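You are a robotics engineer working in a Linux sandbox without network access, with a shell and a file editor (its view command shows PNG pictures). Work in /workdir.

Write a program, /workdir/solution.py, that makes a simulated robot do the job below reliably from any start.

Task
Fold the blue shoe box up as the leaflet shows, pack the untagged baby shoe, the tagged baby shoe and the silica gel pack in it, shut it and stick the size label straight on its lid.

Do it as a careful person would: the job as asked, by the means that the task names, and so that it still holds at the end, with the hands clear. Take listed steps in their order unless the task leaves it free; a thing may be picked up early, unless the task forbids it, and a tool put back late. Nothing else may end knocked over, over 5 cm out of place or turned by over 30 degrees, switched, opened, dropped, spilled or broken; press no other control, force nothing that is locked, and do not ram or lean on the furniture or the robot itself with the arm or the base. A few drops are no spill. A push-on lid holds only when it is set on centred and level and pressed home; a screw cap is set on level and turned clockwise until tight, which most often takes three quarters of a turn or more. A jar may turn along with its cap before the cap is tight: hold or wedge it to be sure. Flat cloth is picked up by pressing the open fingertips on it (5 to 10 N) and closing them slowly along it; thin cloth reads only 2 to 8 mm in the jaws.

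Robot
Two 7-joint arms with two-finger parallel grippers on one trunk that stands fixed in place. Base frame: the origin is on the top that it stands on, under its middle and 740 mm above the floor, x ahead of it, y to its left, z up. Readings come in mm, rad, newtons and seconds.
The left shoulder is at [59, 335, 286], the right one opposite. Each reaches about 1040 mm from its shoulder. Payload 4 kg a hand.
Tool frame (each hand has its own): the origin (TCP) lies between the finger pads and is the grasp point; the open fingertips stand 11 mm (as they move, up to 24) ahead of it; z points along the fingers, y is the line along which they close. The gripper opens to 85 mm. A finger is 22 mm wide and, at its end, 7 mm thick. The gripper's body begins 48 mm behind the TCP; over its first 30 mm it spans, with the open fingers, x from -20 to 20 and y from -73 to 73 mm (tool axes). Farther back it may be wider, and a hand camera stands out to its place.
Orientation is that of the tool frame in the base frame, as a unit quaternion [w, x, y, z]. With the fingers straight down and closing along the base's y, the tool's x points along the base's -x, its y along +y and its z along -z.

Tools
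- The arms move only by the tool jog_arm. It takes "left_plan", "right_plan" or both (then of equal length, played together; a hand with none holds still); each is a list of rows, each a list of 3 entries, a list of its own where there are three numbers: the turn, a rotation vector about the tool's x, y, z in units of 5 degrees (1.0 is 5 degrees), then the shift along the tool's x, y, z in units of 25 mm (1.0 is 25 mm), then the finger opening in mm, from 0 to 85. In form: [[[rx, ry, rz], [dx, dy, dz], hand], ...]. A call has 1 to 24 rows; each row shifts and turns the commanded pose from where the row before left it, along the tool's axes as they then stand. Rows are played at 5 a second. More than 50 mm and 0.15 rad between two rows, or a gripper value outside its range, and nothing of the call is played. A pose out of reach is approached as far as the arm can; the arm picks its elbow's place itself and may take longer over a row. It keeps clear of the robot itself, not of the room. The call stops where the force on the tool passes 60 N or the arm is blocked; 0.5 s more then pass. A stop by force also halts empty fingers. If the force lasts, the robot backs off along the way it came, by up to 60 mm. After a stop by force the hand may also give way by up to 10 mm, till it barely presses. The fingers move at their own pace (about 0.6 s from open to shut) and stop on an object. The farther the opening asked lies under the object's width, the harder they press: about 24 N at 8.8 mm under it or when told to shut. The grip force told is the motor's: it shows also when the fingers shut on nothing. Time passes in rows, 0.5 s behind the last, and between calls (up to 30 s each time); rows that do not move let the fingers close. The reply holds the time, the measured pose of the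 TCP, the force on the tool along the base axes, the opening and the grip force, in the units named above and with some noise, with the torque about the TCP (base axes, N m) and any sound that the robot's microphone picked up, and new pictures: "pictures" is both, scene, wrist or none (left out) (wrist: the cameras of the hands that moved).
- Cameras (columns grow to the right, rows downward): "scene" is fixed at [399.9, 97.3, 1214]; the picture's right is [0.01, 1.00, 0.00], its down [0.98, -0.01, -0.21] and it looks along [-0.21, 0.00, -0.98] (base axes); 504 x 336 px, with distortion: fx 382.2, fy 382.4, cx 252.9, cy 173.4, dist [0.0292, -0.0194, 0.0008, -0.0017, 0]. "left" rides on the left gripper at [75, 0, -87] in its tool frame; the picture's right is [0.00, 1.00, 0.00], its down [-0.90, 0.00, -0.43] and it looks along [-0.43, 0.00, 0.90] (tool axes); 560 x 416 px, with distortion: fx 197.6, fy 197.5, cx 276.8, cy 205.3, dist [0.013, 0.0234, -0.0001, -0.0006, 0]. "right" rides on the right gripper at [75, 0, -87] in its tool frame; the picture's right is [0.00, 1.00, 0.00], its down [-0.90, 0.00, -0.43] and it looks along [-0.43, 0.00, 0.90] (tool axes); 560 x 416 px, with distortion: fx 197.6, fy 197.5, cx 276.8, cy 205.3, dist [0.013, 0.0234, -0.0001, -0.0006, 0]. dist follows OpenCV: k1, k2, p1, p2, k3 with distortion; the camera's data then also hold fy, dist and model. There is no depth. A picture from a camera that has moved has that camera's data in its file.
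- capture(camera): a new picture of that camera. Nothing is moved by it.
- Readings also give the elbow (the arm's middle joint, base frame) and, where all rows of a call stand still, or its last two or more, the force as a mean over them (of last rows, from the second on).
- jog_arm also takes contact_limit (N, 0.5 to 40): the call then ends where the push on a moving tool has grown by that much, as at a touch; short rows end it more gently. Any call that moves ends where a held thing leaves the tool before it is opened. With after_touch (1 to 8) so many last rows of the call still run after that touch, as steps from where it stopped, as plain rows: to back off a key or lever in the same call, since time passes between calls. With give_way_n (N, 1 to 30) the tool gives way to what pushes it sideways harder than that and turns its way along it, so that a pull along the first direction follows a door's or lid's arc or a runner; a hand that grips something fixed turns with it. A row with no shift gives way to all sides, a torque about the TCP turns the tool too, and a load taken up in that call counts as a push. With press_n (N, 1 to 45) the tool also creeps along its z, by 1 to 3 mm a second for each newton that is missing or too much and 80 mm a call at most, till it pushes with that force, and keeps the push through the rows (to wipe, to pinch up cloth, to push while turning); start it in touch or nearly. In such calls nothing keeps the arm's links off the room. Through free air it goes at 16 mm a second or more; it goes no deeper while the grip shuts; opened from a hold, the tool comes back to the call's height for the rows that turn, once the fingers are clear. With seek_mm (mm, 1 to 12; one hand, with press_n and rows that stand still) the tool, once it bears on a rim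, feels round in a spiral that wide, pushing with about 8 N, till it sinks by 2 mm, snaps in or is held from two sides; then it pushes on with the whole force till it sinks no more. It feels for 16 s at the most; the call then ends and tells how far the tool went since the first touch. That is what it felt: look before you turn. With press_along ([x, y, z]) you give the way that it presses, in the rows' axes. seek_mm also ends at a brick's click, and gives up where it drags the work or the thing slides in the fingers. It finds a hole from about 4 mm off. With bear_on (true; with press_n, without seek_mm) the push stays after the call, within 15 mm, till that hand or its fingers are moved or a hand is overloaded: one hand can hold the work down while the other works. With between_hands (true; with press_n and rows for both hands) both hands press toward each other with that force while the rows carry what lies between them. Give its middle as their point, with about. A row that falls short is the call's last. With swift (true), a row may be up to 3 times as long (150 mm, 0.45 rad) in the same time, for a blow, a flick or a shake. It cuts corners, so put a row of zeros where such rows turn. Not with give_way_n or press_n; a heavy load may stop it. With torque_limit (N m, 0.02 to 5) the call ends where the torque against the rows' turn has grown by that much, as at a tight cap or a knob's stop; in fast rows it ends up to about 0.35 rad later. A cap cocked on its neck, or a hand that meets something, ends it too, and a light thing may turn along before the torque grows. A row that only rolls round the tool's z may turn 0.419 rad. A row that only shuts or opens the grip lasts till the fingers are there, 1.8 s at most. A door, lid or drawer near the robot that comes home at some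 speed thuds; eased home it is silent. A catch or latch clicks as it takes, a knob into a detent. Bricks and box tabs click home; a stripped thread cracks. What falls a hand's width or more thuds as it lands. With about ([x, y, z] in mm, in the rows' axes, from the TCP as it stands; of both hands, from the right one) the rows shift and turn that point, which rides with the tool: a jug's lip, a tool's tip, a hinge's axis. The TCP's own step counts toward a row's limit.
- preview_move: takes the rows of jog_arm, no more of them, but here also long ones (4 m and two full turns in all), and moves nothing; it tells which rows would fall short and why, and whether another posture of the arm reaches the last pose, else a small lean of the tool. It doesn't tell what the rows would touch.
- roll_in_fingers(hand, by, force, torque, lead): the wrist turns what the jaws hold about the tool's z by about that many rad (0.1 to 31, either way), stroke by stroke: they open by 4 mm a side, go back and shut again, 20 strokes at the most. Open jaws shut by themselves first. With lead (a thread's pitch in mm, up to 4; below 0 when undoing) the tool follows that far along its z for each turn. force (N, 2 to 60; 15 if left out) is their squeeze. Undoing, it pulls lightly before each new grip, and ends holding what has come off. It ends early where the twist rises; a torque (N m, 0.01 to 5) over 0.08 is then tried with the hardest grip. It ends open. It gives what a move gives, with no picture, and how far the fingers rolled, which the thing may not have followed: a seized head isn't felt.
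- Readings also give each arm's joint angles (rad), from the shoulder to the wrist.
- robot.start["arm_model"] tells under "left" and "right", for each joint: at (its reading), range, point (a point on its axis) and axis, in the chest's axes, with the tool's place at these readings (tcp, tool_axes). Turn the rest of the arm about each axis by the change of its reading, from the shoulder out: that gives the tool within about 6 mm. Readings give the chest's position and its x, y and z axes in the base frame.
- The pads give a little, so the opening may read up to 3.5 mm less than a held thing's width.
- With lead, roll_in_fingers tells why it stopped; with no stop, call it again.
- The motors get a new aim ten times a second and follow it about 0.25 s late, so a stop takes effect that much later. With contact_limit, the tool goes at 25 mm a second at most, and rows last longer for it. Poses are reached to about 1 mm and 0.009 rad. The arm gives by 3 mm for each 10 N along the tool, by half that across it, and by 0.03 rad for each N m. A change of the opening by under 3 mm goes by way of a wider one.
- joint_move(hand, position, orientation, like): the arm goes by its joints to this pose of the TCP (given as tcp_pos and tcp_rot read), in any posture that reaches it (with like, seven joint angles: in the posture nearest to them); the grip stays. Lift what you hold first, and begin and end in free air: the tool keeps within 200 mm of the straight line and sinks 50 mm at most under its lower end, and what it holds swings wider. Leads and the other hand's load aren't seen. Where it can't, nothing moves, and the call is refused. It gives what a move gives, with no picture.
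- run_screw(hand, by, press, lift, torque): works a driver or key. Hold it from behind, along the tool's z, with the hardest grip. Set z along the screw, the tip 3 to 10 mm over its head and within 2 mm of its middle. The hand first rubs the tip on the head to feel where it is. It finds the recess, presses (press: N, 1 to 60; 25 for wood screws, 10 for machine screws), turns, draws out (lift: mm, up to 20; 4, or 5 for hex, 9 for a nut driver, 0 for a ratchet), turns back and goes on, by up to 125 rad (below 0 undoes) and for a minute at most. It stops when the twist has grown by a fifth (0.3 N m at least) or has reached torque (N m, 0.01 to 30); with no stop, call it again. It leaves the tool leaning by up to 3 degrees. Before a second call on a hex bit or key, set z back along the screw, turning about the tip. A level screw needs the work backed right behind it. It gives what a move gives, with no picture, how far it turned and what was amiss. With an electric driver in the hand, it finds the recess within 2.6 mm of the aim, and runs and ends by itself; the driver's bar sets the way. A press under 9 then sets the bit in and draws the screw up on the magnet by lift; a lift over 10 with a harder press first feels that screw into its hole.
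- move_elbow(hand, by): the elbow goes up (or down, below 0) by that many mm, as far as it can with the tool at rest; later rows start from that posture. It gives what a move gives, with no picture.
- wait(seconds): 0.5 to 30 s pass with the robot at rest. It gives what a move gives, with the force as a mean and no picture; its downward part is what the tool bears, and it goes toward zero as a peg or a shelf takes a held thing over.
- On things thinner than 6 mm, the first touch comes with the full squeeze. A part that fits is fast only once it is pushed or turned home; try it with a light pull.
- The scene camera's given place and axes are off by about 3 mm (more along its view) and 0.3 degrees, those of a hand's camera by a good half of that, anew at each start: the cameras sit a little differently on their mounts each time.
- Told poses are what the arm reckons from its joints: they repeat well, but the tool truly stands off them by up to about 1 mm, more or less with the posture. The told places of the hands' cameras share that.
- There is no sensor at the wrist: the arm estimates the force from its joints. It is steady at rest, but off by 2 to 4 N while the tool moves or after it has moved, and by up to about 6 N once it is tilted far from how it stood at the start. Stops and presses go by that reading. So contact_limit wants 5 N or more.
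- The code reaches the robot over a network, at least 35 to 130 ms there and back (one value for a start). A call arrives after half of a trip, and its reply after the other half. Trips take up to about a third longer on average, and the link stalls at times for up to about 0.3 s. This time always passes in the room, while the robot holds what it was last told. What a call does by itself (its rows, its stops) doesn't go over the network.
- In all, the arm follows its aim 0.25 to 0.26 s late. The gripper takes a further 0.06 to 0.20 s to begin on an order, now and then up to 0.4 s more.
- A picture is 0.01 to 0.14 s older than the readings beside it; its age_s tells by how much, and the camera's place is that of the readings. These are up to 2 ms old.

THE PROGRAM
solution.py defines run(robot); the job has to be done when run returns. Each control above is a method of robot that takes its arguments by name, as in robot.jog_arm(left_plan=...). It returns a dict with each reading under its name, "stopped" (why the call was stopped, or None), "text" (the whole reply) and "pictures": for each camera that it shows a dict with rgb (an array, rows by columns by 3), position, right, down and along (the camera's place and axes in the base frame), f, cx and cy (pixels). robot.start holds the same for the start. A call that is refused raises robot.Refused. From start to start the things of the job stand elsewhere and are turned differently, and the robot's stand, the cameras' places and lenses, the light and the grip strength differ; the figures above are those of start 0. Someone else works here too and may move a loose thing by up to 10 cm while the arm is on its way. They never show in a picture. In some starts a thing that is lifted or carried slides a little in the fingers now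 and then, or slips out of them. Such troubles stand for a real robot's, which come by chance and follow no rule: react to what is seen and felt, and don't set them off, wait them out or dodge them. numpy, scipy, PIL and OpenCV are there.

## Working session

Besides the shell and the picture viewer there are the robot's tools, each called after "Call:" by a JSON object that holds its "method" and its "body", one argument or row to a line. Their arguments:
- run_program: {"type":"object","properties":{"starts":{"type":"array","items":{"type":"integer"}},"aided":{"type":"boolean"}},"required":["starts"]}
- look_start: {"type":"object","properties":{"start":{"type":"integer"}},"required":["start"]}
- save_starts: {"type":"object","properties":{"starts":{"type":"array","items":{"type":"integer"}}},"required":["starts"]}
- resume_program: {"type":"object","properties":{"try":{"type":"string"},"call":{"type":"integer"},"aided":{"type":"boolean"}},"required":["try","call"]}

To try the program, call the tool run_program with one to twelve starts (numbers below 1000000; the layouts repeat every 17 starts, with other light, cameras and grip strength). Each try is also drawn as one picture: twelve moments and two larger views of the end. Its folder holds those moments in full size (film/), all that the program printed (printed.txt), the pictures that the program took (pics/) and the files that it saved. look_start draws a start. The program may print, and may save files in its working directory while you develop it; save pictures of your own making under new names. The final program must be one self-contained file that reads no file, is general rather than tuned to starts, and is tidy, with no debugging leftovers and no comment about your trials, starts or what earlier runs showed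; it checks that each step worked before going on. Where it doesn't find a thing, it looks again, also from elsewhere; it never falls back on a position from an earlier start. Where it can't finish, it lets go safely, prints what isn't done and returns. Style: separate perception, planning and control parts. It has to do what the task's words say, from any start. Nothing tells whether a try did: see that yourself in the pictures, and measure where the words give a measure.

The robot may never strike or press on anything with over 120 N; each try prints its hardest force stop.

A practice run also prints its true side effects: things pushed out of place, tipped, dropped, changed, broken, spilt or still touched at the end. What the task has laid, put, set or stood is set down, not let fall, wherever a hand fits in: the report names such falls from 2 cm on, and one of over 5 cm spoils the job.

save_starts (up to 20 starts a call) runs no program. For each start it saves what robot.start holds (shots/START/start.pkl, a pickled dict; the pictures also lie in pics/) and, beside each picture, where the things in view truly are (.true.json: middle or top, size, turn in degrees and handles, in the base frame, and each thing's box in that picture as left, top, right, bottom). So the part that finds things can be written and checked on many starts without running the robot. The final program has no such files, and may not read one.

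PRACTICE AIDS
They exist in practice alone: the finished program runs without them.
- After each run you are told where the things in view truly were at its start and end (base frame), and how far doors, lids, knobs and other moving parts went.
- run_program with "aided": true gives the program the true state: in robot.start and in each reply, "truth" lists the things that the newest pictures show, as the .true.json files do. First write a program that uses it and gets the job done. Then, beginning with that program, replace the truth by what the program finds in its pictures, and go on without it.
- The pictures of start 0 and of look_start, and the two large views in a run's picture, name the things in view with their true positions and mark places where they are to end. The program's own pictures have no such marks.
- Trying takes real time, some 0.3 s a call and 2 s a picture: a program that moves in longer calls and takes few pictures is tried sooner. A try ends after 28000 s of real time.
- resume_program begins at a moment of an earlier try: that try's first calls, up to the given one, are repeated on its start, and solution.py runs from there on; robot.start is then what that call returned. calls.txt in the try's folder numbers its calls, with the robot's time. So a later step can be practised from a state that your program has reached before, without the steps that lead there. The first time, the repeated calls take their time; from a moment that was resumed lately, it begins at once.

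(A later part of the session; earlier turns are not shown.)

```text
truly, at the start (base frame, mm): blue shoe box middle [312.0, 265.0, 2.0], turned 101.0 degrees; untagged baby shoe middle [97.0, -198.0, 31.0], turned 58.0 degrees; blue shoe box inside top [309.0, 264.0, 3.0], turned 101.0 degrees; tagged baby shoe middle [204.0, -29.0, 31.0], turned 141.0 degrees; silica gel pack middle [101.0, -33.0, 13.0], turned -21.0 degrees; size label middle [108.0, 531.0, 75.0], turned 83.0 degrees; blue shoe box right front ear middle [388.0, 416.0, 2.0], turned to -0.0 degrees (shut 90.0, open 0.0); blue shoe box left inner wall middle [355.0, 41.0, 2.0], turned to 0.0 degrees (shut 90.0, open 0.0); blue shoe box right wall top middle [278.0, 448.0, 2.0], turned to 0.0 degrees (shut 90.0, open 0.0); blue shoe box right outer wall middle [285.0, 408.0, 2.0], turned to -0.0 degrees (shut 90.0, open 0.0); blue shoe box right inner wall middle [270.0, 488.0, 2.0], turned to 0.0 degrees (shut 90.0, open 0.0); blue shoe box front wall middle [414.0, 284.0, 2.0], turned to 0.0 degrees (shut 90.0, open 0.0); shoe strap middle [200.0, -35.0, 46.0], turned to -0.0 degrees (shut 0.0, open 110.0); blue shoe box left wall top middle [347.0, 81.0, 2.0], turned to 0.0 degrees (shut 90.0, open 0.0); baby shoe tag middle [188.0, -50.0, 52.0], turned to 0.0 degrees (shut -10.0, open 30.0); blue shoe box left outer wall middle [340.0, 121.0, 2.0], turned to -0.0 degrees (shut 90.0, open 0.0)
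truly, at the end (base frame, mm): blue shoe box middle [370.0, 230.0, 2.0], turned 102.0 degrees; untagged baby shoe middle [97.0, -198.0, 31.0], turned 58.0 degrees; blue shoe box inside top [366.0, 229.0, 3.0], turned 102.0 degrees; tagged baby shoe middle [204.0, -29.0, 31.0], turned 141.0 degrees; silica gel pack middle [101.0, -33.0, 13.0], turned -21.0 degrees; size label middle [108.0, 531.0, 75.0], turned 83.0 degrees; blue shoe box right wall top middle [348.0, 333.0, 77.0], turned to 85.1 degrees (shut 90.0, open 0.0); blue shoe box right lid wing middle [251.0, 333.0, 138.0], turned to 0.8 degrees (shut 90.0, open 0.0); blue shoe box left lid wing middle [302.0, 88.0, 138.0], turned to 0.0 degrees (shut 90.0, open 0.0); blue shoe box right inner wall middle [349.0, 329.0, 40.0], turned to 94.4 degrees (shut 90.0, open 0.0); blue shoe box right outer wall middle [347.0, 336.0, 39.0], turned to 89.6 degrees (shut 90.0, open 0.0); blue shoe box left back ear middle [349.0, 98.0, 40.0], turned to 49.2 degrees (shut 90.0, open 0.0); blue shoe box right front ear middle [387.0, 341.0, 40.0], turned to 89.6 degrees (shut 90.0, open 0.0); blue shoe box right back ear middle [309.0, 324.0, 41.0], turned to 89.8 degrees (shut 90.0, open 0.0); blue shoe box left front ear middle [471.0, 114.0, 37.0], turned to -11.3 degrees (shut 90.0, open 0.0); blue shoe box left outer wall middle [400.0, 87.0, 2.0], turned to -0.0 degrees (shut 90.0, open 0.0)
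truly, parts that move: blue shoe box right front ear turns from 90 (shut) to 0 (open) degrees: -0 at the start, -25.5 to 94.7 on the way, 89.6 at the end; blue shoe box left inner wall turns from 90 (shut) to 0 (open) degrees: 0 at the start, 0 to 0.2 on the way, 0.2 at the end; blue shoe box right wall top turns from 90 (shut) to 0 (open) degrees: 0 at the start, -1.1 to 86.1 on the way, 85.1 at the end; blue shoe box right outer wall turns from 90 (shut) to 0 (open) degrees: -0 at the start, -0 to 90.3 on the way, 89.6 at the end; blue shoe box right inner wall turns from 90 (shut) to 0 (open) degrees: 0 at the start, -0.1 to 126.3 on the way, 94.4 at the end; blue shoe box front wall turns from 90 (shut) to 0 (open) degrees: 0 at the start, 0 to 145.8 on the way, 84.8 at the end; shoe strap turns from 0 (shut) to 110 (open) degrees: -0 at the start, -0 to -0 on the way, -0 at the end; blue shoe box left wall top turns from 90 (shut) to 0 (open) degrees: 0 at the start, 0 to 0.9 on the way, 0.9 at the end
stopped in 3 fold the first side wall Trouble('a hand was blocked')

start 23: the program ran to its end; ended at 497 s after 214 calls; force stops 0; side effects: none; picture: runs/060_start23/film.png
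truly, at the start (base frame, mm): blue shoe box middle [338.0, 244.0, 2.0], turned 74.0 degrees; untagged baby shoe middle [55.0, -139.0, 31.0], turned 65.0 degrees; blue shoe box inside top [334.0, 245.0, 3.0], turned 74.0 degrees; tagged baby shoe middle [313.0, -176.0, 31.0], turned -44.0 degrees; silica gel pack middle [102.0, 23.0, 13.0], turned 57.0 degrees; size label middle [286.0, 624.0, 75.0], turned 101.0 degrees; blue shoe box left front ear middle [400.0, 86.0, 2.0], turned to -0.0 degrees (shut 90.0, open 0.0); blue shoe box left wall top middle [287.0, 64.0, 2.0], turned to 0.0 degrees (shut 90.0, open 0.0); blue shoe box left outer wall middle [298.0, 103.0, 2.0], turned to -0.0 degrees (shut 90.0, open 0.0); blue shoe box left inner wall middle [277.0, 25.0, 2.0], turned to 0.0 degrees (shut 90.0, open 0.0); baby shoe tag middle [331.0, -157.0, 52.0], turned to 0.0 degrees (shut -10.0, open 30.0); blue shoe box front wall middle [438.0, 216.0, 2.0], turned to 0.0 degrees (shut 90.0, open 0.0); blue shoe box left back ear middle [202.0, 141.0, 2.0], turned to 0.0 degrees (shut 90.0, open 0.0); shoe strap middle [318.0, -171.0, 46.0], turned to -0.0 degrees (shut 0.0, open 110.0); blue shoe box right inner wall middle [399.0, 463.0, 2.0], turned to 0.0 degrees (shut 90.0, open 0.0); blue shoe box right wall top middle [388.0, 424.0, 2.0], turned to 0.0 degrees (shut 90.0, open 0.0)
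truly, at the end (base frame, mm): blue shoe box middle [235.0, 147.0, 2.0], turned 79.0 degrees; untagged baby shoe middle [210.0, 180.0, 34.0], turned 170.0 degrees; tagged baby shoe middle [270.0, 166.0, 34.0], turned 171.0 degrees; silica gel pack middle [227.0, 71.0, 16.0], turned 78.0 degrees; size label middle [286.0, 624.0, 75.0], turned 101.0 degrees; blue shoe box tuck flap middle [309.0, 132.0, 119.0], turned to 50.4 degrees (shut 90.0, open 0.0); blue shoe box right lid wing middle [254.0, 243.0, 80.0], turned to 88.6 degrees (shut 90.0, open 0.0); blue shoe box right wall top middle [256.0, 250.0, 77.0], turned to 85.1 degrees (shut 90.0, open 0.0); blue shoe box left lid wing middle [215.0, 51.0, 80.0], turned to 88.7 degrees (shut 90.0, open 0.0); blue shoe box left wall top middle [214.0, 44.0, 77.0], turned to 84.0 degrees (shut 90.0, open 0.0); blue shoe box lid middle [222.0, 150.0, 105.0], turned to 68.4 degrees (shut 90.0, open 0.0); blue shoe box right outer wall middle [257.0, 253.0, 39.0], turned to 89.6 degrees (shut 90.0, open 0.0); blue shoe box right inner wall middle [255.0, 246.0, 40.0], turned to 94.6 degrees (shut 90.0, open 0.0); blue shoe box left outer wall middle [214.0, 40.0, 39.0], turned to 89.6 degrees (shut 90.0, open 0.0); baby shoe tag middle [266.0, 141.0, 55.0], turned to 0.0 degrees (shut -10.0, open 30.0); blue shoe box front wall middle [301.0, 134.0, 39.0], turned to 89.5 degrees (shut 90.0, open 0.0)
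truly, parts that move: blue shoe box left front ear turns from 90 (shut) to 0 (open) degrees: -0 at the start, -45.8 to 98.4 on the way, 89.6 at the end; blue shoe box left wall top turns from 90 (shut) to 0 (open) degrees: 0 at the start, -0.4 to 85.7 on the way, 84 at the end; blue shoe box left outer wall turns from 90 (shut) to 0 (open) degrees: -0 at the start, -1 to 90.4 on the way, 89.6 at the end; blue shoe box left inner wall turns from 90 (shut) to 0 (open) degrees: 0 at the start, 0 to 131.3 on the way, 95.5 at the end; baby shoe tag turns from -10 (shut) to 30 (open) degrees: 0 at the start, 0 to 0 on the way, 0 at the end; blue shoe box front wall turns from 90 (shut) to 0 (open) degrees: 0 at the start, 0 to 144.9 on the way, 89.5 at the end; blue shoe box left back ear turns from 90 (shut) to 0 (open) degrees: 0 at the start, 0 to 90 on the way, 89.6 at the end; shoe strap turns from 0 (shut) to 110 (open) degrees: -0 at the start, -0 to -0 on the way, -0 at the end
stopped in 9 shut the box Trouble('the lid did not stay folded')

start 24: the program ran to its end; ended at 286 s after 123 calls; force stops 0; side effects: none; picture: runs/060_start24/film.png
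truly, at the start (base frame, mm): blue shoe box middle [313.0, 76.0, 2.0], turned 87.0 degrees; untagged baby shoe middle [32.0, -156.0, 31.0], turned 10.0 degrees; blue shoe box inside top [309.0, 76.0, 3.0], turned 87.0 degrees; tagged baby shoe middle [222.0, -278.0, 31.0], turned 92.0 degrees; silica gel pack middle [152.0, -185.0, 13.0], turned 16.0 degrees; size label middle [341.0, 421.0, 75.0], turned 102.0 degrees; blue shoe box right front ear middle [421.0, 206.0, 2.0], turned to -0.0 degrees (shut 90.0, open 0.0); blue shoe box right outer wall middle [319.0, 222.0, 2.0], turned to -0.0 degrees (shut 90.0, open 0.0); blue shoe box front wall middle [416.0, 71.0, 2.0], turned to 0.0 degrees (shut 90.0, open 0.0); blue shoe box left front ear middle [409.0, -64.0, 2.0], turned to -0.0 degrees (shut 90.0, open 0.0); blue shoe box right wall top middle [321.0, 262.0, 2.0], turned to 0.0 degrees (shut 90.0, open 0.0); blue shoe box right inner wall middle [323.0, 303.0, 2.0], turned to 0.0 degrees (shut 90.0, open 0.0); blue shoe box left inner wall middle [302.0, -151.0, 2.0], turned to 0.0 degrees (shut 90.0, open 0.0); blue shoe box left wall top middle [304.0, -111.0, 2.0], turned to 0.0 degrees (shut 90.0, open 0.0); blue shoe box left outer wall middle [306.0, -70.0, 2.0], turned to -0.0 degrees (shut 90.0, open 0.0); blue shoe box right back ear middle [216.0, 216.0, 2.0], turned to 0.0 degrees (shut 90.0, open 0.0)
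truly, at the end (base frame, mm): blue shoe box middle [419.0, 30.0, 2.0], turned 90.0 degrees; untagged baby shoe middle [32.0, -156.0, 31.0], turned 10.0 degrees; blue shoe box inside top [415.0, 30.0, 3.0], turned 90.0 degrees; tagged baby shoe middle [222.0, -278.0, 31.0], turned 92.0 degrees; silica gel pack middle [152.0, -185.0, 13.0], turned 16.0 degrees; size label middle [341.0, 421.0, 75.0], turned 102.0 degrees; blue shoe box right inner wall middle [420.0, 153.0, 82.0], turned to 66.3 degrees (shut 90.0, open 0.0); blue shoe box right wall top middle [420.0, 186.0, 63.0], turned to 37.6 degrees (shut 90.0, open 0.0); blue shoe box right front ear middle [460.0, 139.0, 41.0], turned to 82.0 degrees (shut 90.0, open 0.0); blue shoe box left front ear middle [492.0, -105.0, 37.0], turned to -6.9 degrees (shut 90.0, open 0.0); blue shoe box right outer wall middle [420.0, 162.0, 31.0], turned to 50.6 degrees (shut 90.0, open 0.0); blue shoe box left outer wall middle [418.0, -116.0, 2.0], turned to -0.0 degrees (shut 90.0, open 0.0); blue shoe box left back ear middle [335.0, -94.0, 41.0], turned to 48.3 degrees (shut 90.0, open 0.0); blue shoe box left wall top middle [418.0, -157.0, 2.0], turned to 1.1 degrees (shut 90.0, open 0.0); blue shoe box right back ear middle [341.0, 138.0, 47.0], turned to 84.9 degrees (shut 90.0, open 0.0); blue shoe box left inner wall middle [417.0, -197.0, 3.0], turned to 0.3 degrees (shut 90.0, open 0.0)
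truly, parts that move: blue shoe box right front ear turns from 90 (shut) to 0 (open) degrees: -0 at the start, -18.7 to 95.2 on the way, 82 at the end; blue shoe box right outer wall turns from 90 (shut) to 0 (open) degrees: -0 at the start, -0 to 90.3 on the way, 50.6 at the end; blue shoe box front wall turns from 90 (shut) to 0 (open) degrees: 0 at the start, 0 to 143.4 on the way, 83.7 at the end; blue shoe box left front ear turns from 90 (shut) to 0 (open) degrees: -0 at the start, -18.7 to -0 on the way, -6.9 at the end; blue shoe box right wall top turns from 90 (shut) to 0 (open) degrees: 0 at the start, -1.4 to 68.3 on the way, 37.6 at the end; blue shoe box right inner wall turns from 90 (shut) to 0 (open) degrees: 0 at the start, -0.1 to 124.6 on the way, 66.3 at the end; blue shoe box left inner wall turns from 90 (shut) to 0 (open) degrees: 0 at the start, 0 to 0.4 on the way, 0.3 at the end; blue shoe box left wall top turns from 90 (shut) to 0 (open) degrees: 0 at the start, 0 to 2 on the way, 1.1 at the end
stopped in 3 fold the first side wall Trouble('the tabs of a side wall did not click home')

start 25: the program ran to its end; ended at 573 s after 271 calls; force stops 0; side effects: box label is still touched; picture: runs/060_start25/film.png
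truly, at the start (base frame, mm): blue shoe box middle [247.0, 144.0, 2.0], turned 99.0 degrees; untagged baby shoe middle [296.0, -234.0, 31.0], turned -168.0 degrees; blue shoe box inside top [243.0, 144.0, 3.0], turned 99.0 degrees; tagged baby shoe middle [36.0, -191.0, 31.0], turned 136.0 degrees; silica gel pack middle [160.0, -324.0, 13.0], turned -162.0 degrees; size label middle [335.0, 554.0, 75.0], turned 126.0 degrees; blue shoe box left front ear middle [370.0, 28.0, 2.0], turned to -0.0 degrees (shut 90.0, open 0.0); blue shoe box left inner wall middle [284.0, -80.0, 2.0], turned to 0.0 degrees (shut 90.0, open 0.0); blue shoe box left wall top middle [277.0, -40.0, 2.0], turned to 0.0 degrees (shut 90.0, open 0.0); shoe strap middle [298.0, -241.0, 46.0], turned to -0.0 degrees (shut 0.0, open 110.0); blue shoe box right front ear middle [326.0, 295.0, 2.0], turned to -0.0 degrees (shut 90.0, open 0.0); blue shoe box left outer wall middle [271.0, 0.0, 2.0], turned to -0.0 degrees (shut 90.0, open 0.0); blue shoe box front wall middle [349.0, 161.0, 2.0], turned to 0.0 degrees (shut 90.0, open 0.0); blue shoe box right outer wall middle [223.0, 288.0, 2.0], turned to -0.0 degrees (shut 90.0, open 0.0); blue shoe box right wall top middle [216.0, 329.0, 2.0], turned to 0.0 degrees (shut 90.0, open 0.0); blue shoe box left back ear middle [167.0, -6.0, 2.0], turned to 0.0 degrees (shut 90.0, open 0.0)
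truly, at the end (base frame, mm): blue shoe box middle [278.0, 125.0, 2.0], turned 80.0 degrees; blue shoe box inside top [274.0, 125.0, 3.0], turned 80.0 degrees; size label middle [350.0, 137.0, 219.0], turned 80.0 degrees; blue shoe box lid middle [272.0, 126.0, 74.0], turned to 95.9 degrees (shut 90.0, open 0.0); blue shoe box right wall top middle [296.0, 228.0, 77.0], turned to 85.0 degrees (shut 90.0, open 0.0); blue shoe box front wall middle [345.0, 113.0, 39.0], turned to 88.6 degrees (shut 90.0, open 0.0); blue shoe box tuck flap middle [338.0, 115.0, 38.0], turned to 83.3 degrees (shut 90.0, open 0.0); blue shoe box left wall top middle [261.0, 21.0, 77.0], turned to 85.9 degrees (shut 90.0, open 0.0); blue shoe box right front ear middle [333.0, 222.0, 38.0], turned to 89.6 degrees (shut 90.0, open 0.0); blue shoe box right lid wing middle [288.0, 222.0, 46.0], turned to 88.3 degrees (shut 90.0, open 0.0); blue shoe box right inner wall middle [295.0, 225.0, 40.0], turned to 95.3 degrees (shut 90.0, open 0.0); blue shoe box right outer wall middle [296.0, 232.0, 39.0], turned to 89.7 degrees (shut 90.0, open 0.0); blue shoe box left lid wing middle [255.0, 30.0, 46.0], turned to 88.7 degrees (shut 90.0, open 0.0); blue shoe box left inner wall middle [261.0, 24.0, 40.0], turned to 94.1 degrees (shut 90.0, open 0.0); blue shoe box back wall middle [210.0, 136.0, 39.0], turned to 86.0 degrees (shut 90.0, open 0.0); blue shoe box left outer wall middle [260.0, 18.0, 39.0], turned to 89.7 degrees (shut 90.0, open 0.0)
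truly, parts that move: blue shoe box left front ear turns from 90 (shut) to 0 (open) degrees: -0 at the start, -44.8 to 95.4 on the way, 89.6 at the end; blue shoe box left inner wall turns from 90 (shut) to 0 (open) degrees: 0 at the start, 0 to 127.6 on the way, 94.1 at the end; blue shoe box left wall top turns from 90 (shut) to 0 (open) degrees: 0 at the start, -1.5 to 88.6 on the way, 85.9 at the end; shoe strap turns from 0 (shut) to 110 (open) degrees: -0 at the start, -0 to -0 on the way, -0 at the end; blue shoe box right front ear turns from 90 (shut) to 0 (open) degrees: -0 at the start, -23.6 to 95.5 on the way, 89.6 at the end; blue shoe box left outer wall turns from 90 (shut) to 0 (open) degrees: -0 at the start, -0.4 to 90.4 on the way, 89.7 at the end; blue shoe box front wall turns from 90 (shut) to 0 (open) degrees: 0 at the start, 0 to 145.2 on the way, 88.6 at the end; blue shoe box right outer wall turns from 90 (shut) to 0 (open) degrees: -0 at the start, -0 to 90.4 on the way, 89.7 at the end
stopped in 10 stick the label on OutOfReach('a pose was out of reach')

start 27: the program ran to its end; ended at 297 s after 125 calls; force stops 1, the hardest at 60 N; side effects: none; picture: runs/060_start27/film.png
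truly, at the start (base frame, mm): blue shoe box middle [258.0, -279.0, 2.0], turned 71.0 degrees; untagged baby shoe middle [18.0, -518.0, 31.0], turned 124.0 degrees; blue shoe box inside top [254.0, -277.0, 3.0], turned 71.0 degrees; tagged baby shoe middle [225.0, -663.0, 31.0], turned 25.0 degrees; silica gel pack middle [392.0, -486.0, 13.0], turned 136.0 degrees; size label middle [167.0, 49.0, 75.0], turned 102.0 degrees; baby shoe tag middle [214.0, -639.0, 52.0], turned to 0.0 degrees (shut -10.0, open 30.0); shoe strap middle [222.0, -657.0, 46.0], turned to -0.0 degrees (shut 0.0, open 110.0); blue shoe box right front ear middle [400.0, -185.0, 2.0], turned to -0.0 degrees (shut 90.0, open 0.0); blue shoe box right inner wall middle [333.0, -64.0, 2.0], turned to 0.0 degrees (shut 90.0, open 0.0); blue shoe box left front ear middle [310.0, -440.0, 2.0], turned to -0.0 degrees (shut 90.0, open 0.0); blue shoe box right wall top middle [320.0, -102.0, 2.0], turned to 0.0 degrees (shut 90.0, open 0.0); blue shoe box right outer wall middle [307.0, -141.0, 2.0], turned to -0.0 degrees (shut 90.0, open 0.0); blue shoe box left inner wall middle [183.0, -493.0, 2.0], turned to 0.0 degrees (shut 90.0, open 0.0); blue shoe box left wall top middle [196.0, -455.0, 2.0], turned to 0.0 degrees (shut 90.0, open 0.0); blue shoe box left outer wall middle [210.0, -416.0, 2.0], turned to -0.0 degrees (shut 90.0, open 0.0)
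truly, at the end (base frame, mm): blue shoe box middle [386.0, -232.0, 2.0], turned 82.0 degrees; untagged baby shoe middle [18.0, -518.0, 31.0], turned 124.0 degrees; blue shoe box inside top [383.0, -232.0, 3.0], turned 82.0 degrees; tagged baby shoe middle [225.0, -663.0, 31.0], turned 25.0 degrees; silica gel pack middle [438.0, -491.0, 13.0], turned 144.0 degrees; size label middle [167.0, 49.0, 75.0], turned 102.0 degrees; blue shoe box left wall top middle [372.0, -336.0, 77.0], turned to 88.9 degrees (shut 90.0, open 0.0); blue shoe box left lid wing middle [269.0, -342.0, 136.0], turned to 0.1 degrees (shut 90.0, open 0.0); blue shoe box right lid wing middle [304.0, -94.0, 135.0], turned to -1.3 degrees (shut 90.0, open 0.0); blue shoe box left inner wall middle [372.0, -333.0, 40.0], turned to 90.6 degrees (shut 90.0, open 0.0); blue shoe box left outer wall middle [371.0, -340.0, 39.0], turned to 89.6 degrees (shut 90.0, open 0.0); blue shoe box right back ear middle [357.0, -102.0, 40.0], turned to 48.8 degrees (shut 90.0, open 0.0); blue shoe box left front ear middle [411.0, -342.0, 40.0], turned to 89.6 degrees (shut 90.0, open 0.0); blue shoe box left back ear middle [332.0, -331.0, 40.0], turned to 89.5 degrees (shut 90.0, open 0.0); blue shoe box right front ear middle [480.0, -110.0, 37.0], turned to -11.7 degrees (shut 90.0, open 0.0); blue shoe box right outer wall middle [407.0, -88.0, 2.0], turned to -0.0 degrees (shut 90.0, open 0.0)
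truly, parts that move: baby shoe tag turns from -10 (shut) to 30 (open) degrees: 0 at the start, 0 to 0 on the way, 0 at the end; shoe strap turns from 0 (shut) to 110 (open) degrees: -0 at the start, -0 to -0 on the way, -0 at the end; blue shoe box right front ear turns from 90 (shut) to 0 (open) degrees: -0 at the start, -26.4 to -0 on the way, -11.7 at the end; blue shoe box right inner wall turns from 90 (shut) to 0 (open) degrees: 0 at the start, -0.1 to 0 on the way, -0.1 at the end; blue shoe box left front ear turns from 90 (shut) to 0 (open) degrees: -0 at the start, -26.4 to 95.6 on the way, 89.6 at the end; blue shoe box right wall top turns from 90 (shut) to 0 (open) degrees: 0 at the start, 0 to 0.5 on the way, 0.2 at the end; blue shoe box right outer wall turns from 90 (shut) to 0 (open) degrees: -0 at the start, -0 to 1.7 on the way, -0 at the end; blue shoe box left inner wall turns from 90 (shut) to 0 (open) degrees: 0 at the start, -0.1 to 131.4 on the way, 90.6 at the end
stopped in 3 fold the first side wall Trouble('a hand was blocked')

start 28: the program ran to its end; ended at 278 s after 138 calls; force stops 0; side effects: none; picture: runs/060_start28/film.png
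truly, at the start (base frame, mm): blue shoe box middle [263.0, -201.0, 2.0], turned 63.0 degrees; untagged baby shoe middle [236.0, -665.0, 31.0], turned -163.0 degrees; blue shoe box inside top [260.0, -199.0, 3.0], turned 63.0 degrees; tagged baby shoe middle [0.0, -484.0, 31.0], turned 23.0 degrees; silica gel pack middle [215.0, -531.0, 13.0], turned 6.0 degrees; size label middle [215.0, 152.0, 75.0], turned 64.0 degrees; blue shoe box right front ear middle [416.0, -126.0, 2.0], turned to -0.0 degrees (shut 90.0, open 0.0); blue shoe box right inner wall middle [365.0, 2.0, 2.0], turned to 0.0 degrees (shut 90.0, open 0.0); blue shoe box right wall top middle [347.0, -34.0, 2.0], turned to 0.0 degrees (shut 90.0, open 0.0); blue shoe box right outer wall middle [329.0, -70.0, 2.0], turned to -0.0 degrees (shut 90.0, open 0.0); shoe strap middle [239.0, -672.0, 46.0], turned to -0.0 degrees (shut 0.0, open 110.0); blue shoe box left front ear middle [294.0, -368.0, 2.0], turned to -0.0 degrees (shut 90.0, open 0.0); blue shoe box front wall middle [356.0, -247.0, 2.0], turned to 0.0 degrees (shut 90.0, open 0.0); blue shoe box right back ear middle [232.0, -34.0, 2.0], turned to 0.0 degrees (shut 90.0, open 0.0)
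truly, at the end (base frame, mm): blue shoe box middle [376.0, -174.0, 2.0], turned 90.0 degrees; untagged baby shoe middle [236.0, -665.0, 31.0], turned -163.0 degrees; blue shoe box inside top [372.0, -174.0, 3.0], turned 90.0 degrees; tagged baby shoe middle [0.0, -484.0, 31.0], turned 23.0 degrees; silica gel pack middle [215.0, -531.0, 13.0], turned 6.0 degrees; size label middle [215.0, 152.0, 75.0], turned 64.0 degrees; blue shoe box right front ear middle [461.0, -40.0, 33.0], turned to -11.0 degrees (shut 90.0, open 0.0); blue shoe box right outer wall middle [377.0, -28.0, 2.0], turned to 0.0 degrees (shut 90.0, open 0.0); blue shoe box right back ear middle [294.0, -49.0, 41.0], turned to 49.1 degrees (shut 90.0, open 0.0); blue shoe box right wall top middle [377.0, 13.0, 2.0], turned to 0.5 degrees (shut 90.0, open 0.0); blue shoe box left inner wall middle [375.0, -394.0, 34.0], turned to 26.2 degrees (shut 90.0, open 0.0); blue shoe box right inner wall middle [377.0, 53.0, 2.0], turned to 0.2 degrees (shut 90.0, open 0.0); blue shoe box left wall top middle [375.0, -360.0, 13.0], turned to -1.1 degrees (shut 90.0, open 0.0); blue shoe box front wall middle [455.0, -174.0, 36.0], turned to 69.7 degrees (shut 90.0, open 0.0); blue shoe box left outer wall middle [375.0, -319.0, 7.0], turned to 8.5 degrees (shut 90.0, open 0.0); blue shoe box left back ear middle [297.0, -280.0, 47.0], turned to 86.6 degrees (shut 90.0, open 0.0)
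truly, parts that move: blue shoe box right front ear turns from 90 (shut) to 0 (open) degrees: -0 at the start, -25.4 to -0 on the way, -11 at the end; blue shoe box right inner wall turns from 90 (shut) to 0 (open) degrees: 0 at the start, 0 to 0.2 on the way, 0.2 at the end; blue shoe box right wall top turns from 90 (shut) to 0 (open) degrees: 0 at the start, 0 to 0.5 on the way, 0.5 at the end; blue shoe box right outer wall turns from 90 (shut) to 0 (open) degrees: -0 at the start, -0.7 to -0 on the way, 0 at the end; shoe strap turns from 0 (shut) to 110 (open) degrees: -0 at the start, -0 to -0 on the way, -0 at the end; blue shoe box left front ear turns from 90 (shut) to 0 (open) degrees: -0 at the start, -25.4 to 37.1 on the way, 36.9 at the end; blue shoe box front wall turns from 90 (shut) to 0 (open) degrees: 0 at the start, 0 to 145.8 on the way, 69.7 at the end; blue shoe box right back ear turns from 90 (shut) to 0 (open) degrees: 0 at the start, 0 to 90.2 on the way, 49.1 at the end
stopped in 3 fold the first side wall Trouble('the edge of a panel could not be lifted')

start 29: the program ran to its end; ended at 648 s after 307 calls; force stops 0; side effects: none; picture: runs/060_start29/film.png
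truly, at the start (base frame, mm): blue shoe box middle [308.0, 91.0, 2.0], turned 86.0 degrees; untagged baby shoe middle [233.0, -392.0, 31.0], turned -144.0 degrees; blue shoe box inside top [304.0, 91.0, 3.0], turned 86.0 degrees; tagged baby shoe middle [299.0, -250.0, 31.0], turned 113.0 degrees; silica gel pack middle [119.0, -112.0, 13.0], turned 140.0 degrees; size label middle [302.0, 424.0, 75.0], turned 99.0 degrees; shoe strap middle [293.0, -253.0, 46.0], turned to -0.0 degrees (shut 0.0, open 110.0); baby shoe tag middle [275.0, -260.0, 52.0], turned to -0.0 degrees (shut -10.0, open 30.0); blue shoe box front wall middle [412.0, 83.0, 2.0], turned to 0.0 degrees (shut 90.0, open 0.0); blue shoe box right front ear middle [421.0, 218.0, 2.0], turned to -0.0 degrees (shut 90.0, open 0.0); blue shoe box right outer wall middle [320.0, 237.0, 2.0], turned to 0.0 degrees (shut 90.0, open 0.0); blue shoe box left inner wall middle [291.0, -135.0, 2.0], turned to 0.0 degrees (shut 90.0, open 0.0); blue shoe box right wall top middle [323.0, 277.0, 2.0], turned to -0.0 degrees (shut 90.0, open 0.0); blue shoe box left wall top middle [294.0, -95.0, 2.0], turned to 0.0 degrees (shut 90.0, open 0.0); blue shoe box left front ear middle [400.0, -52.0, 2.0], turned to 0.0 degrees (shut 90.0, open 0.0); blue shoe box right inner wall middle [326.0, 317.0, 2.0], turned to -0.0 degrees (shut 90.0, open 0.0)
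truly, at the end (base frame, mm): blue shoe box middle [281.0, 126.0, 2.0], turned 80.0 degrees; size label middle [289.0, 144.0, 75.0], turned 80.0 degrees; label feeder middle [265.0, 419.0, 38.0], turned 98.0 degrees; blue shoe box right wall top middle [299.0, 229.0, 77.0], turned to 80.0 degrees (shut 90.0, open 0.0); blue shoe box right outer wall middle [300.0, 232.0, 39.0], turned to 89.7 degrees (shut 90.0, open 0.0); blue shoe box right lid wing middle [292.0, 223.0, 46.0], turned to 88.8 degrees (shut 90.0, open 0.0); blue shoe box right inner wall middle [299.0, 226.0, 41.0], turned to 99.8 degrees (shut 90.0, open 0.0)
truly, parts that move: shoe strap turns from 0 (shut) to 110 (open) degrees: -0 at the start, -0 to -0 on the way, -0 at the end; baby shoe tag turns from -10 (shut) to 30 (open) degrees: -0 at the start, -0 to -0 on the way, 0 at the end; blue shoe box front wall turns from 90 (shut) to 0 (open) degrees: 0 at the start, 0 to 142.6 on the way, 89.6 at the end; blue shoe box right front ear turns from 90 (shut) to 0 (open) degrees: -0 at the start, -16.6 to 94.7 on the way, 89.6 at the end; blue shoe box right outer wall turns from 90 (shut) to 0 (open) degrees: 0 at the start, 0 to 90.4 on the way, 89.7 at the end; blue shoe box left inner wall turns from 90 (shut) to 0 (open) degrees: 0 at the start, 0 to 127.4 on the way, 95.4 at the end; blue shoe box right wall top turns from 90 (shut) to 0 (open) degrees: -0 at the start, -1.2 to 87.4 on the way, 80 at the end; blue shoe box left wall top turns from 90 (shut) to 0 (open) degrees: 0 at the start, -0.5 to 86.6 on the way, 84.2 at the end
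end

start 30: the program ran to its end; ended at 213 s after 93 calls; force stops 0; side effects: none; picture: runs/060_start30/film.png
truly, at the start (base frame, mm): blue shoe box middle [293.0, -202.0, 2.0], turned 106.0 degrees; untagged baby shoe middle [151.0, -710.0, 31.0], turned -5.0 degrees; blue shoe box inside top [289.0, -203.0, 3.0], turned 106.0 degrees; tagged baby shoe middle [346.0, -654.0, 31.0], turned -1.0 degrees; silica gel pack middle [161.0, -519.0, 13.0], turned 80.0 degrees; size label middle [193.0, 122.0, 75.0], turned 87.0 degrees; shoe strap middle [151.0, -703.0, 46.0], turned to -0.0 degrees (shut 0.0, open 110.0); blue shoe box right front ear middle [354.0, -44.0, 2.0], turned to -0.0 degrees (shut 90.0, open 0.0); blue shoe box front wall middle [393.0, -173.0, 2.0], turned to 0.0 degrees (shut 90.0, open 0.0); baby shoe tag middle [346.0, -628.0, 52.0], turned to 0.0 degrees (shut -10.0, open 30.0); shoe strap middle [346.0, -647.0, 46.0], turned to -0.0 degrees (shut 0.0, open 110.0); blue shoe box left front ear middle [429.0, -304.0, 2.0], turned to -0.0 degrees (shut 90.0, open 0.0); blue shoe box right outer wall middle [252.0, -62.0, 2.0], turned to -0.0 degrees (shut 90.0, open 0.0); blue shoe box left lid wing middle [129.0, -380.0, 2.0], turned to 0.0 degrees (shut 90.0, open 0.0); blue shoe box right wall top middle [241.0, -23.0, 2.0], turned to 0.0 degrees (shut 90.0, open 0.0)
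truly, at the end (base frame, mm): blue shoe box middle [418.0, -150.0, 2.0], turned 92.0 degrees; untagged baby shoe middle [151.0, -710.0, 31.0], turned -5.0 degrees; blue shoe box inside top [414.0, -150.0, 3.0], turned 92.0 degrees; tagged baby shoe middle [346.0, -654.0, 31.0], turned -1.0 degrees; size label middle [193.0, 122.0, 75.0], turned 87.0 degrees; blue shoe box left inner wall middle [424.0, -304.0, 97.0], turned to 56.3 degrees (shut 90.0, open 0.0); blue shoe box right front ear middle [499.0, -12.0, 33.0], turned to -12.1 degrees (shut 90.0, open 0.0); blue shoe box right back ear middle [334.0, -28.0, 42.0], turned to 48.8 degrees (shut 90.0, open 0.0); blue shoe box right outer wall middle [413.0, -4.0, 2.0], turned to 0.0 degrees (shut 90.0, open 0.0); blue shoe box right wall top middle [411.0, 37.0, 2.0], turned to 0.4 degrees (shut 90.0, open 0.0); blue shoe box right inner wall middle [409.0, 77.0, 2.0], turned to -0.0 degrees (shut 90.0, open 0.0); blue shoe box left wall top middle [425.0, -312.0, 59.0], turned to 1.4 degrees (shut 90.0, open 0.0); blue shoe box left front ear middle [476.0, -263.0, 46.0], turned to 68.5 degrees (shut 90.0, open 0.0); blue shoe box left back ear middle [347.0, -260.0, 48.0], turned to 84.8 degrees (shut 90.0, open 0.0); blue shoe box left outer wall middle [424.0, -284.0, 29.0], turned to 46.8 degrees (shut 90.0, open 0.0); blue shoe box front wall middle [498.0, -147.0, 36.0], turned to 68.6 degrees (shut 90.0, open 0.0)
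truly, parts that move: shoe strap turns from 0 (shut) to 110 (open) degrees: -0 at the start, -0 to -0 on the way, -0 at the end; blue shoe box right front ear turns from 90 (shut) to 0 (open) degrees: -0 at the start, -26.9 to 0.1 on the way, -12.1 at the end; blue shoe box front wall turns from 90 (shut) to 0 (open) degrees: 0 at the start, 0 to 146.3 on the way, 68.6 at the end; baby shoe tag turns from -10 (shut) to 30 (open) degrees: 0 at the start, 0 to 0 on the way, 0 at the end; shoe strap turns from 0 (shut) to 110 (open) degrees: -0 at the start, -0 to -0 on the way, -0 at the end; blue shoe box left front ear turns from 90 (shut) to 0 (open) degrees: -0 at the start, -26.9 to 92.7 on the way, 68.5 at the end; blue shoe box right outer wall turns from 90 (shut) to 0 (open) degrees: -0 at the start, -0 to -0 on the way, 0 at the end; blue shoe box left lid wing turns from 90 (shut) to 0 (open) degrees: 0 at the start, 0 to 0.1 on the way, 0.1 at the end
stopped in 3 fold the first side wall Trouble('the inner wall jammed')

start 32: the program ran to its end; ended at 619 s after 280 calls; force stops 0; side effects: none; picture: runs/060_start32/film.png
truly, at the start (base frame, mm): blue shoe box middle [338.0, -176.0, 2.0], turned 88.0 degrees; untagged baby shoe middle [293.0, -594.0, 31.0], turned 19.0 degrees; blue shoe box inside top [334.0, -176.0, 3.0], turned 88.0 degrees; tagged baby shoe middle [67.0, -599.0, 31.0], turned 65.0 degrees; silica gel pack middle [204.0, -498.0, 13.0], turned -139.0 degrees; size label middle [139.0, 118.0, 75.0], turned 81.0 degrees; shoe strap middle [291.0, -588.0, 46.0], turned to -0.0 degrees (shut 0.0, open 110.0); blue shoe box right front ear middle [446.0, -45.0, 2.0], turned to -0.0 degrees (shut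 90.0, open 0.0); blue shoe box front wall middle [442.0, -180.0, 2.0], turned to 0.0 degrees (shut 90.0, open 0.0); blue shoe box left inner wall middle [328.0, -403.0, 2.0], turned to 0.0 degrees (shut 90.0, open 0.0); blue shoe box right outer wall middle [344.0, -30.0, 2.0], turned to -0.0 degrees (shut 90.0, open 0.0); blue shoe box left wall top middle [330.0, -363.0, 2.0], turned to 0.0 degrees (shut 90.0, open 0.0); blue shoe box right wall top middle [346.0, 11.0, 2.0], turned to 0.0 degrees (shut 90.0, open 0.0); blue shoe box right inner wall middle [347.0, 51.0, 2.0], turned to 0.0 degrees (shut 90.0, open 0.0); blue shoe box left outer wall middle [332.0, -322.0, 2.0], turned to -0.0 degrees (shut 90.0, open 0.0); blue shoe box left front ear middle [435.0, -315.0, 2.0], turned to -0.0 degrees (shut 90.0, open 0.0)
truly, at the end (base frame, mm): blue shoe box middle [279.0, -126.0, 2.0], turned 100.0 degrees; size label middle [278.0, -105.0, 75.0], turned 100.0 degrees; blue shoe box left wall top middle [297.0, -230.0, 77.0], turned to 84.1 degrees (shut 90.0, open 0.0); blue shoe box left outer wall middle [297.0, -233.0, 39.0], turned to 89.7 degrees (shut 90.0, open 0.0); blue shoe box left back ear middle [258.0, -236.0, 40.0], turned to 89.6 degrees (shut 90.0, open 0.0); blue shoe box left inner wall middle [296.0, -227.0, 40.0], turned to 96.2 degrees (shut 90.0, open 0.0)
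truly, parts that move: shoe strap turns from 0 (shut) to 110 (open) degrees: -0 at the start, -0 to -0 on the way, -0 at the end; blue shoe box right front ear turns from 90 (shut) to 0 (open) degrees: -0 at the start, -45.4 to 97.6 on the way, 89.6 at the end; blue shoe box front wall turns from 90 (shut) to 0 (open) degrees: 0 at the start, 0 to 144.8 on the way, 88.9 at the end; blue shoe box left inner wall turns from 90 (shut) to 0 (open) degrees: 0 at the start, 0 to 127.2 on the way, 96.2 at the end; blue shoe box right outer wall turns from 90 (shut) to 0 (open) degrees: -0 at the start, -1.1 to 90.4 on the way, 89.7 at the end; blue shoe box left wall top turns from 90 (shut) to 0 (open) degrees: 0 at the start, -1 to 90.9 on the way, 84.1 at the end; blue shoe box right wall top turns from 90 (shut) to 0 (open) degrees: 0 at the start, -0.9 to 87.5 on the way, 84.6 at the end; blue shoe box right inner wall turns from 90 (shut) to 0 (open) degrees: 0 at the start, 0 to 128.3 on the way, 95.4 at the end
end
```

```bash
cd /workdir && for s in 19 22 24 27 30; do echo "#### $s"; sed -n '/== 3 /,$p' runs/060_start$s/log.txt | cut -c1-150 | awk '/raise_side_wall|latch|TROUBLE|!|state/' | tail -n +1 | awk 'NR<=19||/TROUBLE|!|state/' ; done
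```

```text
#### 19
 80 t179 raise_side_wall> 1 r [ 390. -408.  143.] r30
 84 t190 raise_side_wall 17 r e[-0.9 -1.4  1. ] F[-1. -2.  0.] w2.7 r17
 85 t196 raise_side_wall 21 r e[-0.6 -1.6 -0.1] F[1. 0. 1.] w0.0 r41
  LOOK#37 raise_side_wall moved[ 1.1 -0.1 -0. ] err[-0.8  0.6  0.6] q0.95 n427 0.6s front=84/84 back=82/81 rbe=57/58 lfe=77/- lbe=80/- lo?=36/- lt=31/
 89 t206 latch_side_wall 39 r e[-0.4 -1.3  1. ] F[-1. -1.  3.] w43.3 r8
 90 t208 latch_side_wall 7 r e[ 2.  -1.2  4. ] F[3. 2. 9.] w17.9 r1
   ! 91 ['stopped in row 12 (right hand): the held thing left the tool; the commanded pose is now the measured one']
 93 t213 latch_side_wall 12 r e[-0.5 -0.2 -2.3] F[-4. -2. -2.] w14.8 r2
 94 t217 latch_side_wall 13 r e[-1.4  0.3 -2.3] F[-5. -2. -3.] w9.9 r2
 95 t221 latch_side_wall 13 r e[-1.6 -0.1 -2.4] F[-4. -4. -0.] w9.5 r2
   ! 96 ['stopped in row 13 (right hand): the held thing left the tool; the commanded pose is now the measured one']
 98 t228 latch_side_wall 13 r e[-1.   0.8 -2. ] F[-2. -2. -4.] w10.6 r1
 99 t231 latch_side_wall 13 r e[-1.6  0.3 -2. ] F[-3. -2. -0.] w9.5 r1
   ! 100 ['stopped in row 13 (right hand): the held thing left the tool; the commanded pose is now the measured one']
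 102 t237 latch_side_wall 13 r e[-0.8  0.8 -2.4] F[-4. -0. -5.] w10.6 r1
 103 t242 latch_side_wall 13 r e[-1.3  0.4 -2.7] F[-4. -1. -2.] w9.5 r1
 104 t245 latch_side_wall 13 r e[-1.4  0.2 -1.2] F[-3. -1.  0.] w9.5 r1
 105 t249 latch_side_wall 13 r e[-1.7  0.  -1.3] F[-5. -3. -5.] w9.5 r1
   ! 106 ['stopped in row 13 (right hand): the held thing left the tool; the commanded pose is now the measured one']
   ! 109 ['stopped in row 13 (right hand): the held thing left the tool; the commanded pose is now the measured one']
   ! 112 ['stopped in row 11 (right hand): the held thing left the tool; the commanded pose is now the measured one']
  TROUBLE Trouble('the tabs of a side wall did not click home') ['first_side', 'fold_side', 'latch_side_wall']
  state#39 {'lo': 90, 'li': 118, 'rbe': 58, 'lbe': 90, 'front': 84, 'lfe': 90, 'lt': 61}
#### 22
 97 t209 raise_side_wall> 1 l [296. 469. 143.] r36
 101 t221 raise_side_wall 17 l e[ 1.9 -0.6  0.1] F[-0. -2.  1.] w2.8 r63
 102 t227 raise_side_wall 21 l e[ 0.4 -0.8 -0.7] F[-2. -1. -0.] w0.0 r32
  LOOK#49 raise_side_wall moved[ 0.2 -0.1 -0.1] err[-0.3 -0.7 -0.1] q0.81 n357 0.6s front=82/86 back=84/84 rfe=78/- rbe=80/- ro?=37/- rt=30/1 ri?=2/29
 106 t236 latch_side_wall 39 l e[ 0.4 -1.1  0.4] F[-2. -3.  2.] w42.4 r73
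 107 t238 latch_side_wall 7 l e[-0.6 -0.7  1.8] F[-4.  0.  6.] w15.9 r80
   ! 108 ['stopped in row 4 (left hand): the held thing left the tool; the commanded pose is now the measured one']
 110 t243 latch_side_wall 12 l e[ 0.5  0.2 -0.1] F[ 0. -3. -3.] w14.0 r85
   ! 111 ['heard: click, click', 'stopped in row 11 (left hand): the held thing left the tool; the commanded pose is now the measured one']
   ! 113 ['stopped in row 3 (left hand): the force on the tool passed its limit at 62 N (the readings are from after the stop); the commanded pose is 
 114 t249 latch_side_wall 13 l e[-0.2 -0.1  0. ] F[-1. -2.  8.] w9.6 r88
  TROUBLE Trouble('a hand was blocked') ['first_side', 'fold_side', 'latch_side_wall', 'move', 'move', '<lambda>', '_', 'play']
  state#51 {'rfe': 90, 'lfe': -11, 'lbe': 56, 'ri': 94, 'rbe': 90, 'ro': 90, 'front': 85, 'rt': 86}
#### 24
 81 t180 raise_side_wall> 1 l [407. 281. 143.] r-6
 85 t191 raise_side_wall 17 l e[ 0.7 -0.6  0.2] F[ 1. -1.  1.] w3.1 r8
 86 t197 raise_side_wall 21 l e[ 0.4 -1.1  0.5] F[ 0. -1.  1.] w0.0 r-19
  LOOK#35 raise_side_wall moved[-0.9  0.4  0.2] err[ 0.6  0.5 -0.3] q0.94 n409 0.6s front=82/83 back=84/82 rfe=77/- rbe=80/- ro?=36/- rt=29/1 ri?=1/29
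 90 t206 latch_side_wall 39 l e[ 1.1 -0.4  1.5] F[-1.  0.  1.] w42.8 r16
 91 t208 latch_side_wall 7 l e[-1.7 -1.4  3.5] F[-2. -0.  6.] w16.8 r22
   ! 92 ['stopped in row 9 (left hand): the held thing left the tool; the commanded pose is now the measured one']
 94 t213 latch_side_wall 12 l e[ 0.5 -0.1 -2.7] F[ 2. -3. -1.] w14.0 r22
 95 t217 latch_side_wall 13 l e[ 0.6  0.3 -3.3] F[ 3. -1.  0.] w9.5 r23
   ! 96 ['stopped in row 10 (left hand): the held thing left the tool; the commanded pose is now the measured one']
 98 t223 latch_side_wall 13 l e[ 0.1 -0.6 -3.3] F[ 3. -1. -3.] w9.5 r22
   ! 99 ['stopped in row 10 (left hand): the held thing left the tool; the commanded pose is now the measured one']
 101 t228 latch_side_wall 13 l e[ 0.2 -0.1 -3.1] F[ 3. -2. -3.] w9.5 r22
   ! 102 ['stopped in row 12 (left hand): the held thing left the tool; the commanded pose is now the measured one']
 104 t234 latch_side_wall 13 l e[-0.   0.  -3.4] F[ 3. -2. -2.] w9.5 r22
 105 t237 latch_side_wall 13 l e[ 0.1  0.1 -3.1] F[-0. -1. -3.] w9.5 r22
 106 t241 latch_side_wall 13 l e[ 0.   0.2 -3.6] F[ 2. -4.  0.] w9.5 r22
   ! 107 ['stopped in row 9 (left hand): the held thing left the tool; the commanded pose is now the measured one']
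 109 t246 latch_side_wall 13 l e[-0.2  0.  -3.5] F[ 2. -1. -4.] w9.5 r22
   ! 110 ['stopped in row 10 (left hand): the held thing left the tool; the commanded pose is now the measured one']
   ! 113 ['stopped in row 13 (left hand): the held thing left the tool; the commanded pose is now the measured one']
  TROUBLE Trouble('the tabs of a side wall did not click home') ['first_side', 'fold_side', 'latch_side_wall']
  state#37 {'lfe': -7, 'rt': 68, 'front': 84, 'ro': 90, 'ri': 112, 'lbe': 57, 'rfe': 90, 'rbe': 90}
#### 27
 99 t238 raise_side_wall> 1 r [ 324. -476.  143.] r36
   ! 101 ['stopped in row 3 (right hand): the held thing left the tool; the commanded pose is now the measured one']
 105 t251 raise_side_wall 17 r e[-1.   0.2  1.1] F[-2.  0.  1.] w3.3 r19
 106 t257 raise_side_wall 21 r e[ 0.6 -0.1  0.5] F[-1.  1.  1.] w0.0 r45
  LOOK#46 raise_side_wall moved[ 2.4 -2.5  0.6] err[ 1.2 -0.7 -0.2] q0.83 n354 0.6s front=86/- back=91/92 rfe=0/-12 rbe=59/57 lfe=80/- lbe=80/- lo?=39
   ! 110 ['stopped in row 15 (right hand): the held thing left the tool; the commanded pose is now the measured one']
 112 t269 latch_side_wall 39 r e[-0.1 -0.5  1.2] F[0. 0. 3.] w44.1 r1
 113 t272 latch_side_wall 7 r e[ 1.7 -0.6  1.4] F[2. 0. 4.] w19.2 r-8
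   ! 114 ['stopped in row 4 (right hand): the held thing left the tool; the commanded pose is now the measured one']
   ! 116 ['stopped in row 9 (right hand): the held thing left the tool; the commanded pose is now the measured one']
 118 t279 latch_side_wall 12 r e[-0.1  0.1 -2.4] F[ 1.  1. -1.] w14.7 r-8
   ! 119 ['heard: click, click', 'stopped in row 11 (right hand): the force on the tool passed its limit at 60 N (the readings are from after the stop
 120 t284 latch_side_wall 13 r e[-0.4 -0.4  0. ] F[-0.  2.  5.] w9.6 r-7
  TROUBLE Trouble('a hand was blocked') ['first_side', 'fold_side', 'latch_side_wall', 'move', 'move', '<lambda>', '_', 'play']
  state#48 {'lbe': 90, 'lo': 90, 'rbe': 57, 'li': 90, 'lfe': 90, 'rfe': -12, 'lt': 91}
#### 30
 79 t174 raise_side_wall> 1 r [ 398. -404.  143.] r11
 83 t185 raise_side_wall 17 r e[-2.  -0.5 -2.9] F[-4.  0.  0.] w3.2 r-7
 84 t191 raise_side_wall 21 r e[ 0.4 -0.9 -2.9] F[-0.  0.  1.] w0.0 r23
  LOOK#37 raise_side_wall moved[ 0.6 -1.5  0.5] err[-0.6  1.1  0.1] q0.76 n363 0.6s front=90/- back=86/85 rfe=1/-12 rbe=56/57 lfe=80/- lbe=81/- lo?=30
 88 t200 latch_side_wall 38 r e[ 1.6 -0.9 13.9] F[-1.  8. 40.] w46.7 r-10
  TROUBLE Trouble('the inner wall jammed') ['first_side', 'fold_side', 'latch_side_wall']
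  state#39 {'rbe': 57, 'lfe': 93, 'lbe': 98, 'lo': 91, 'li': 99}
```

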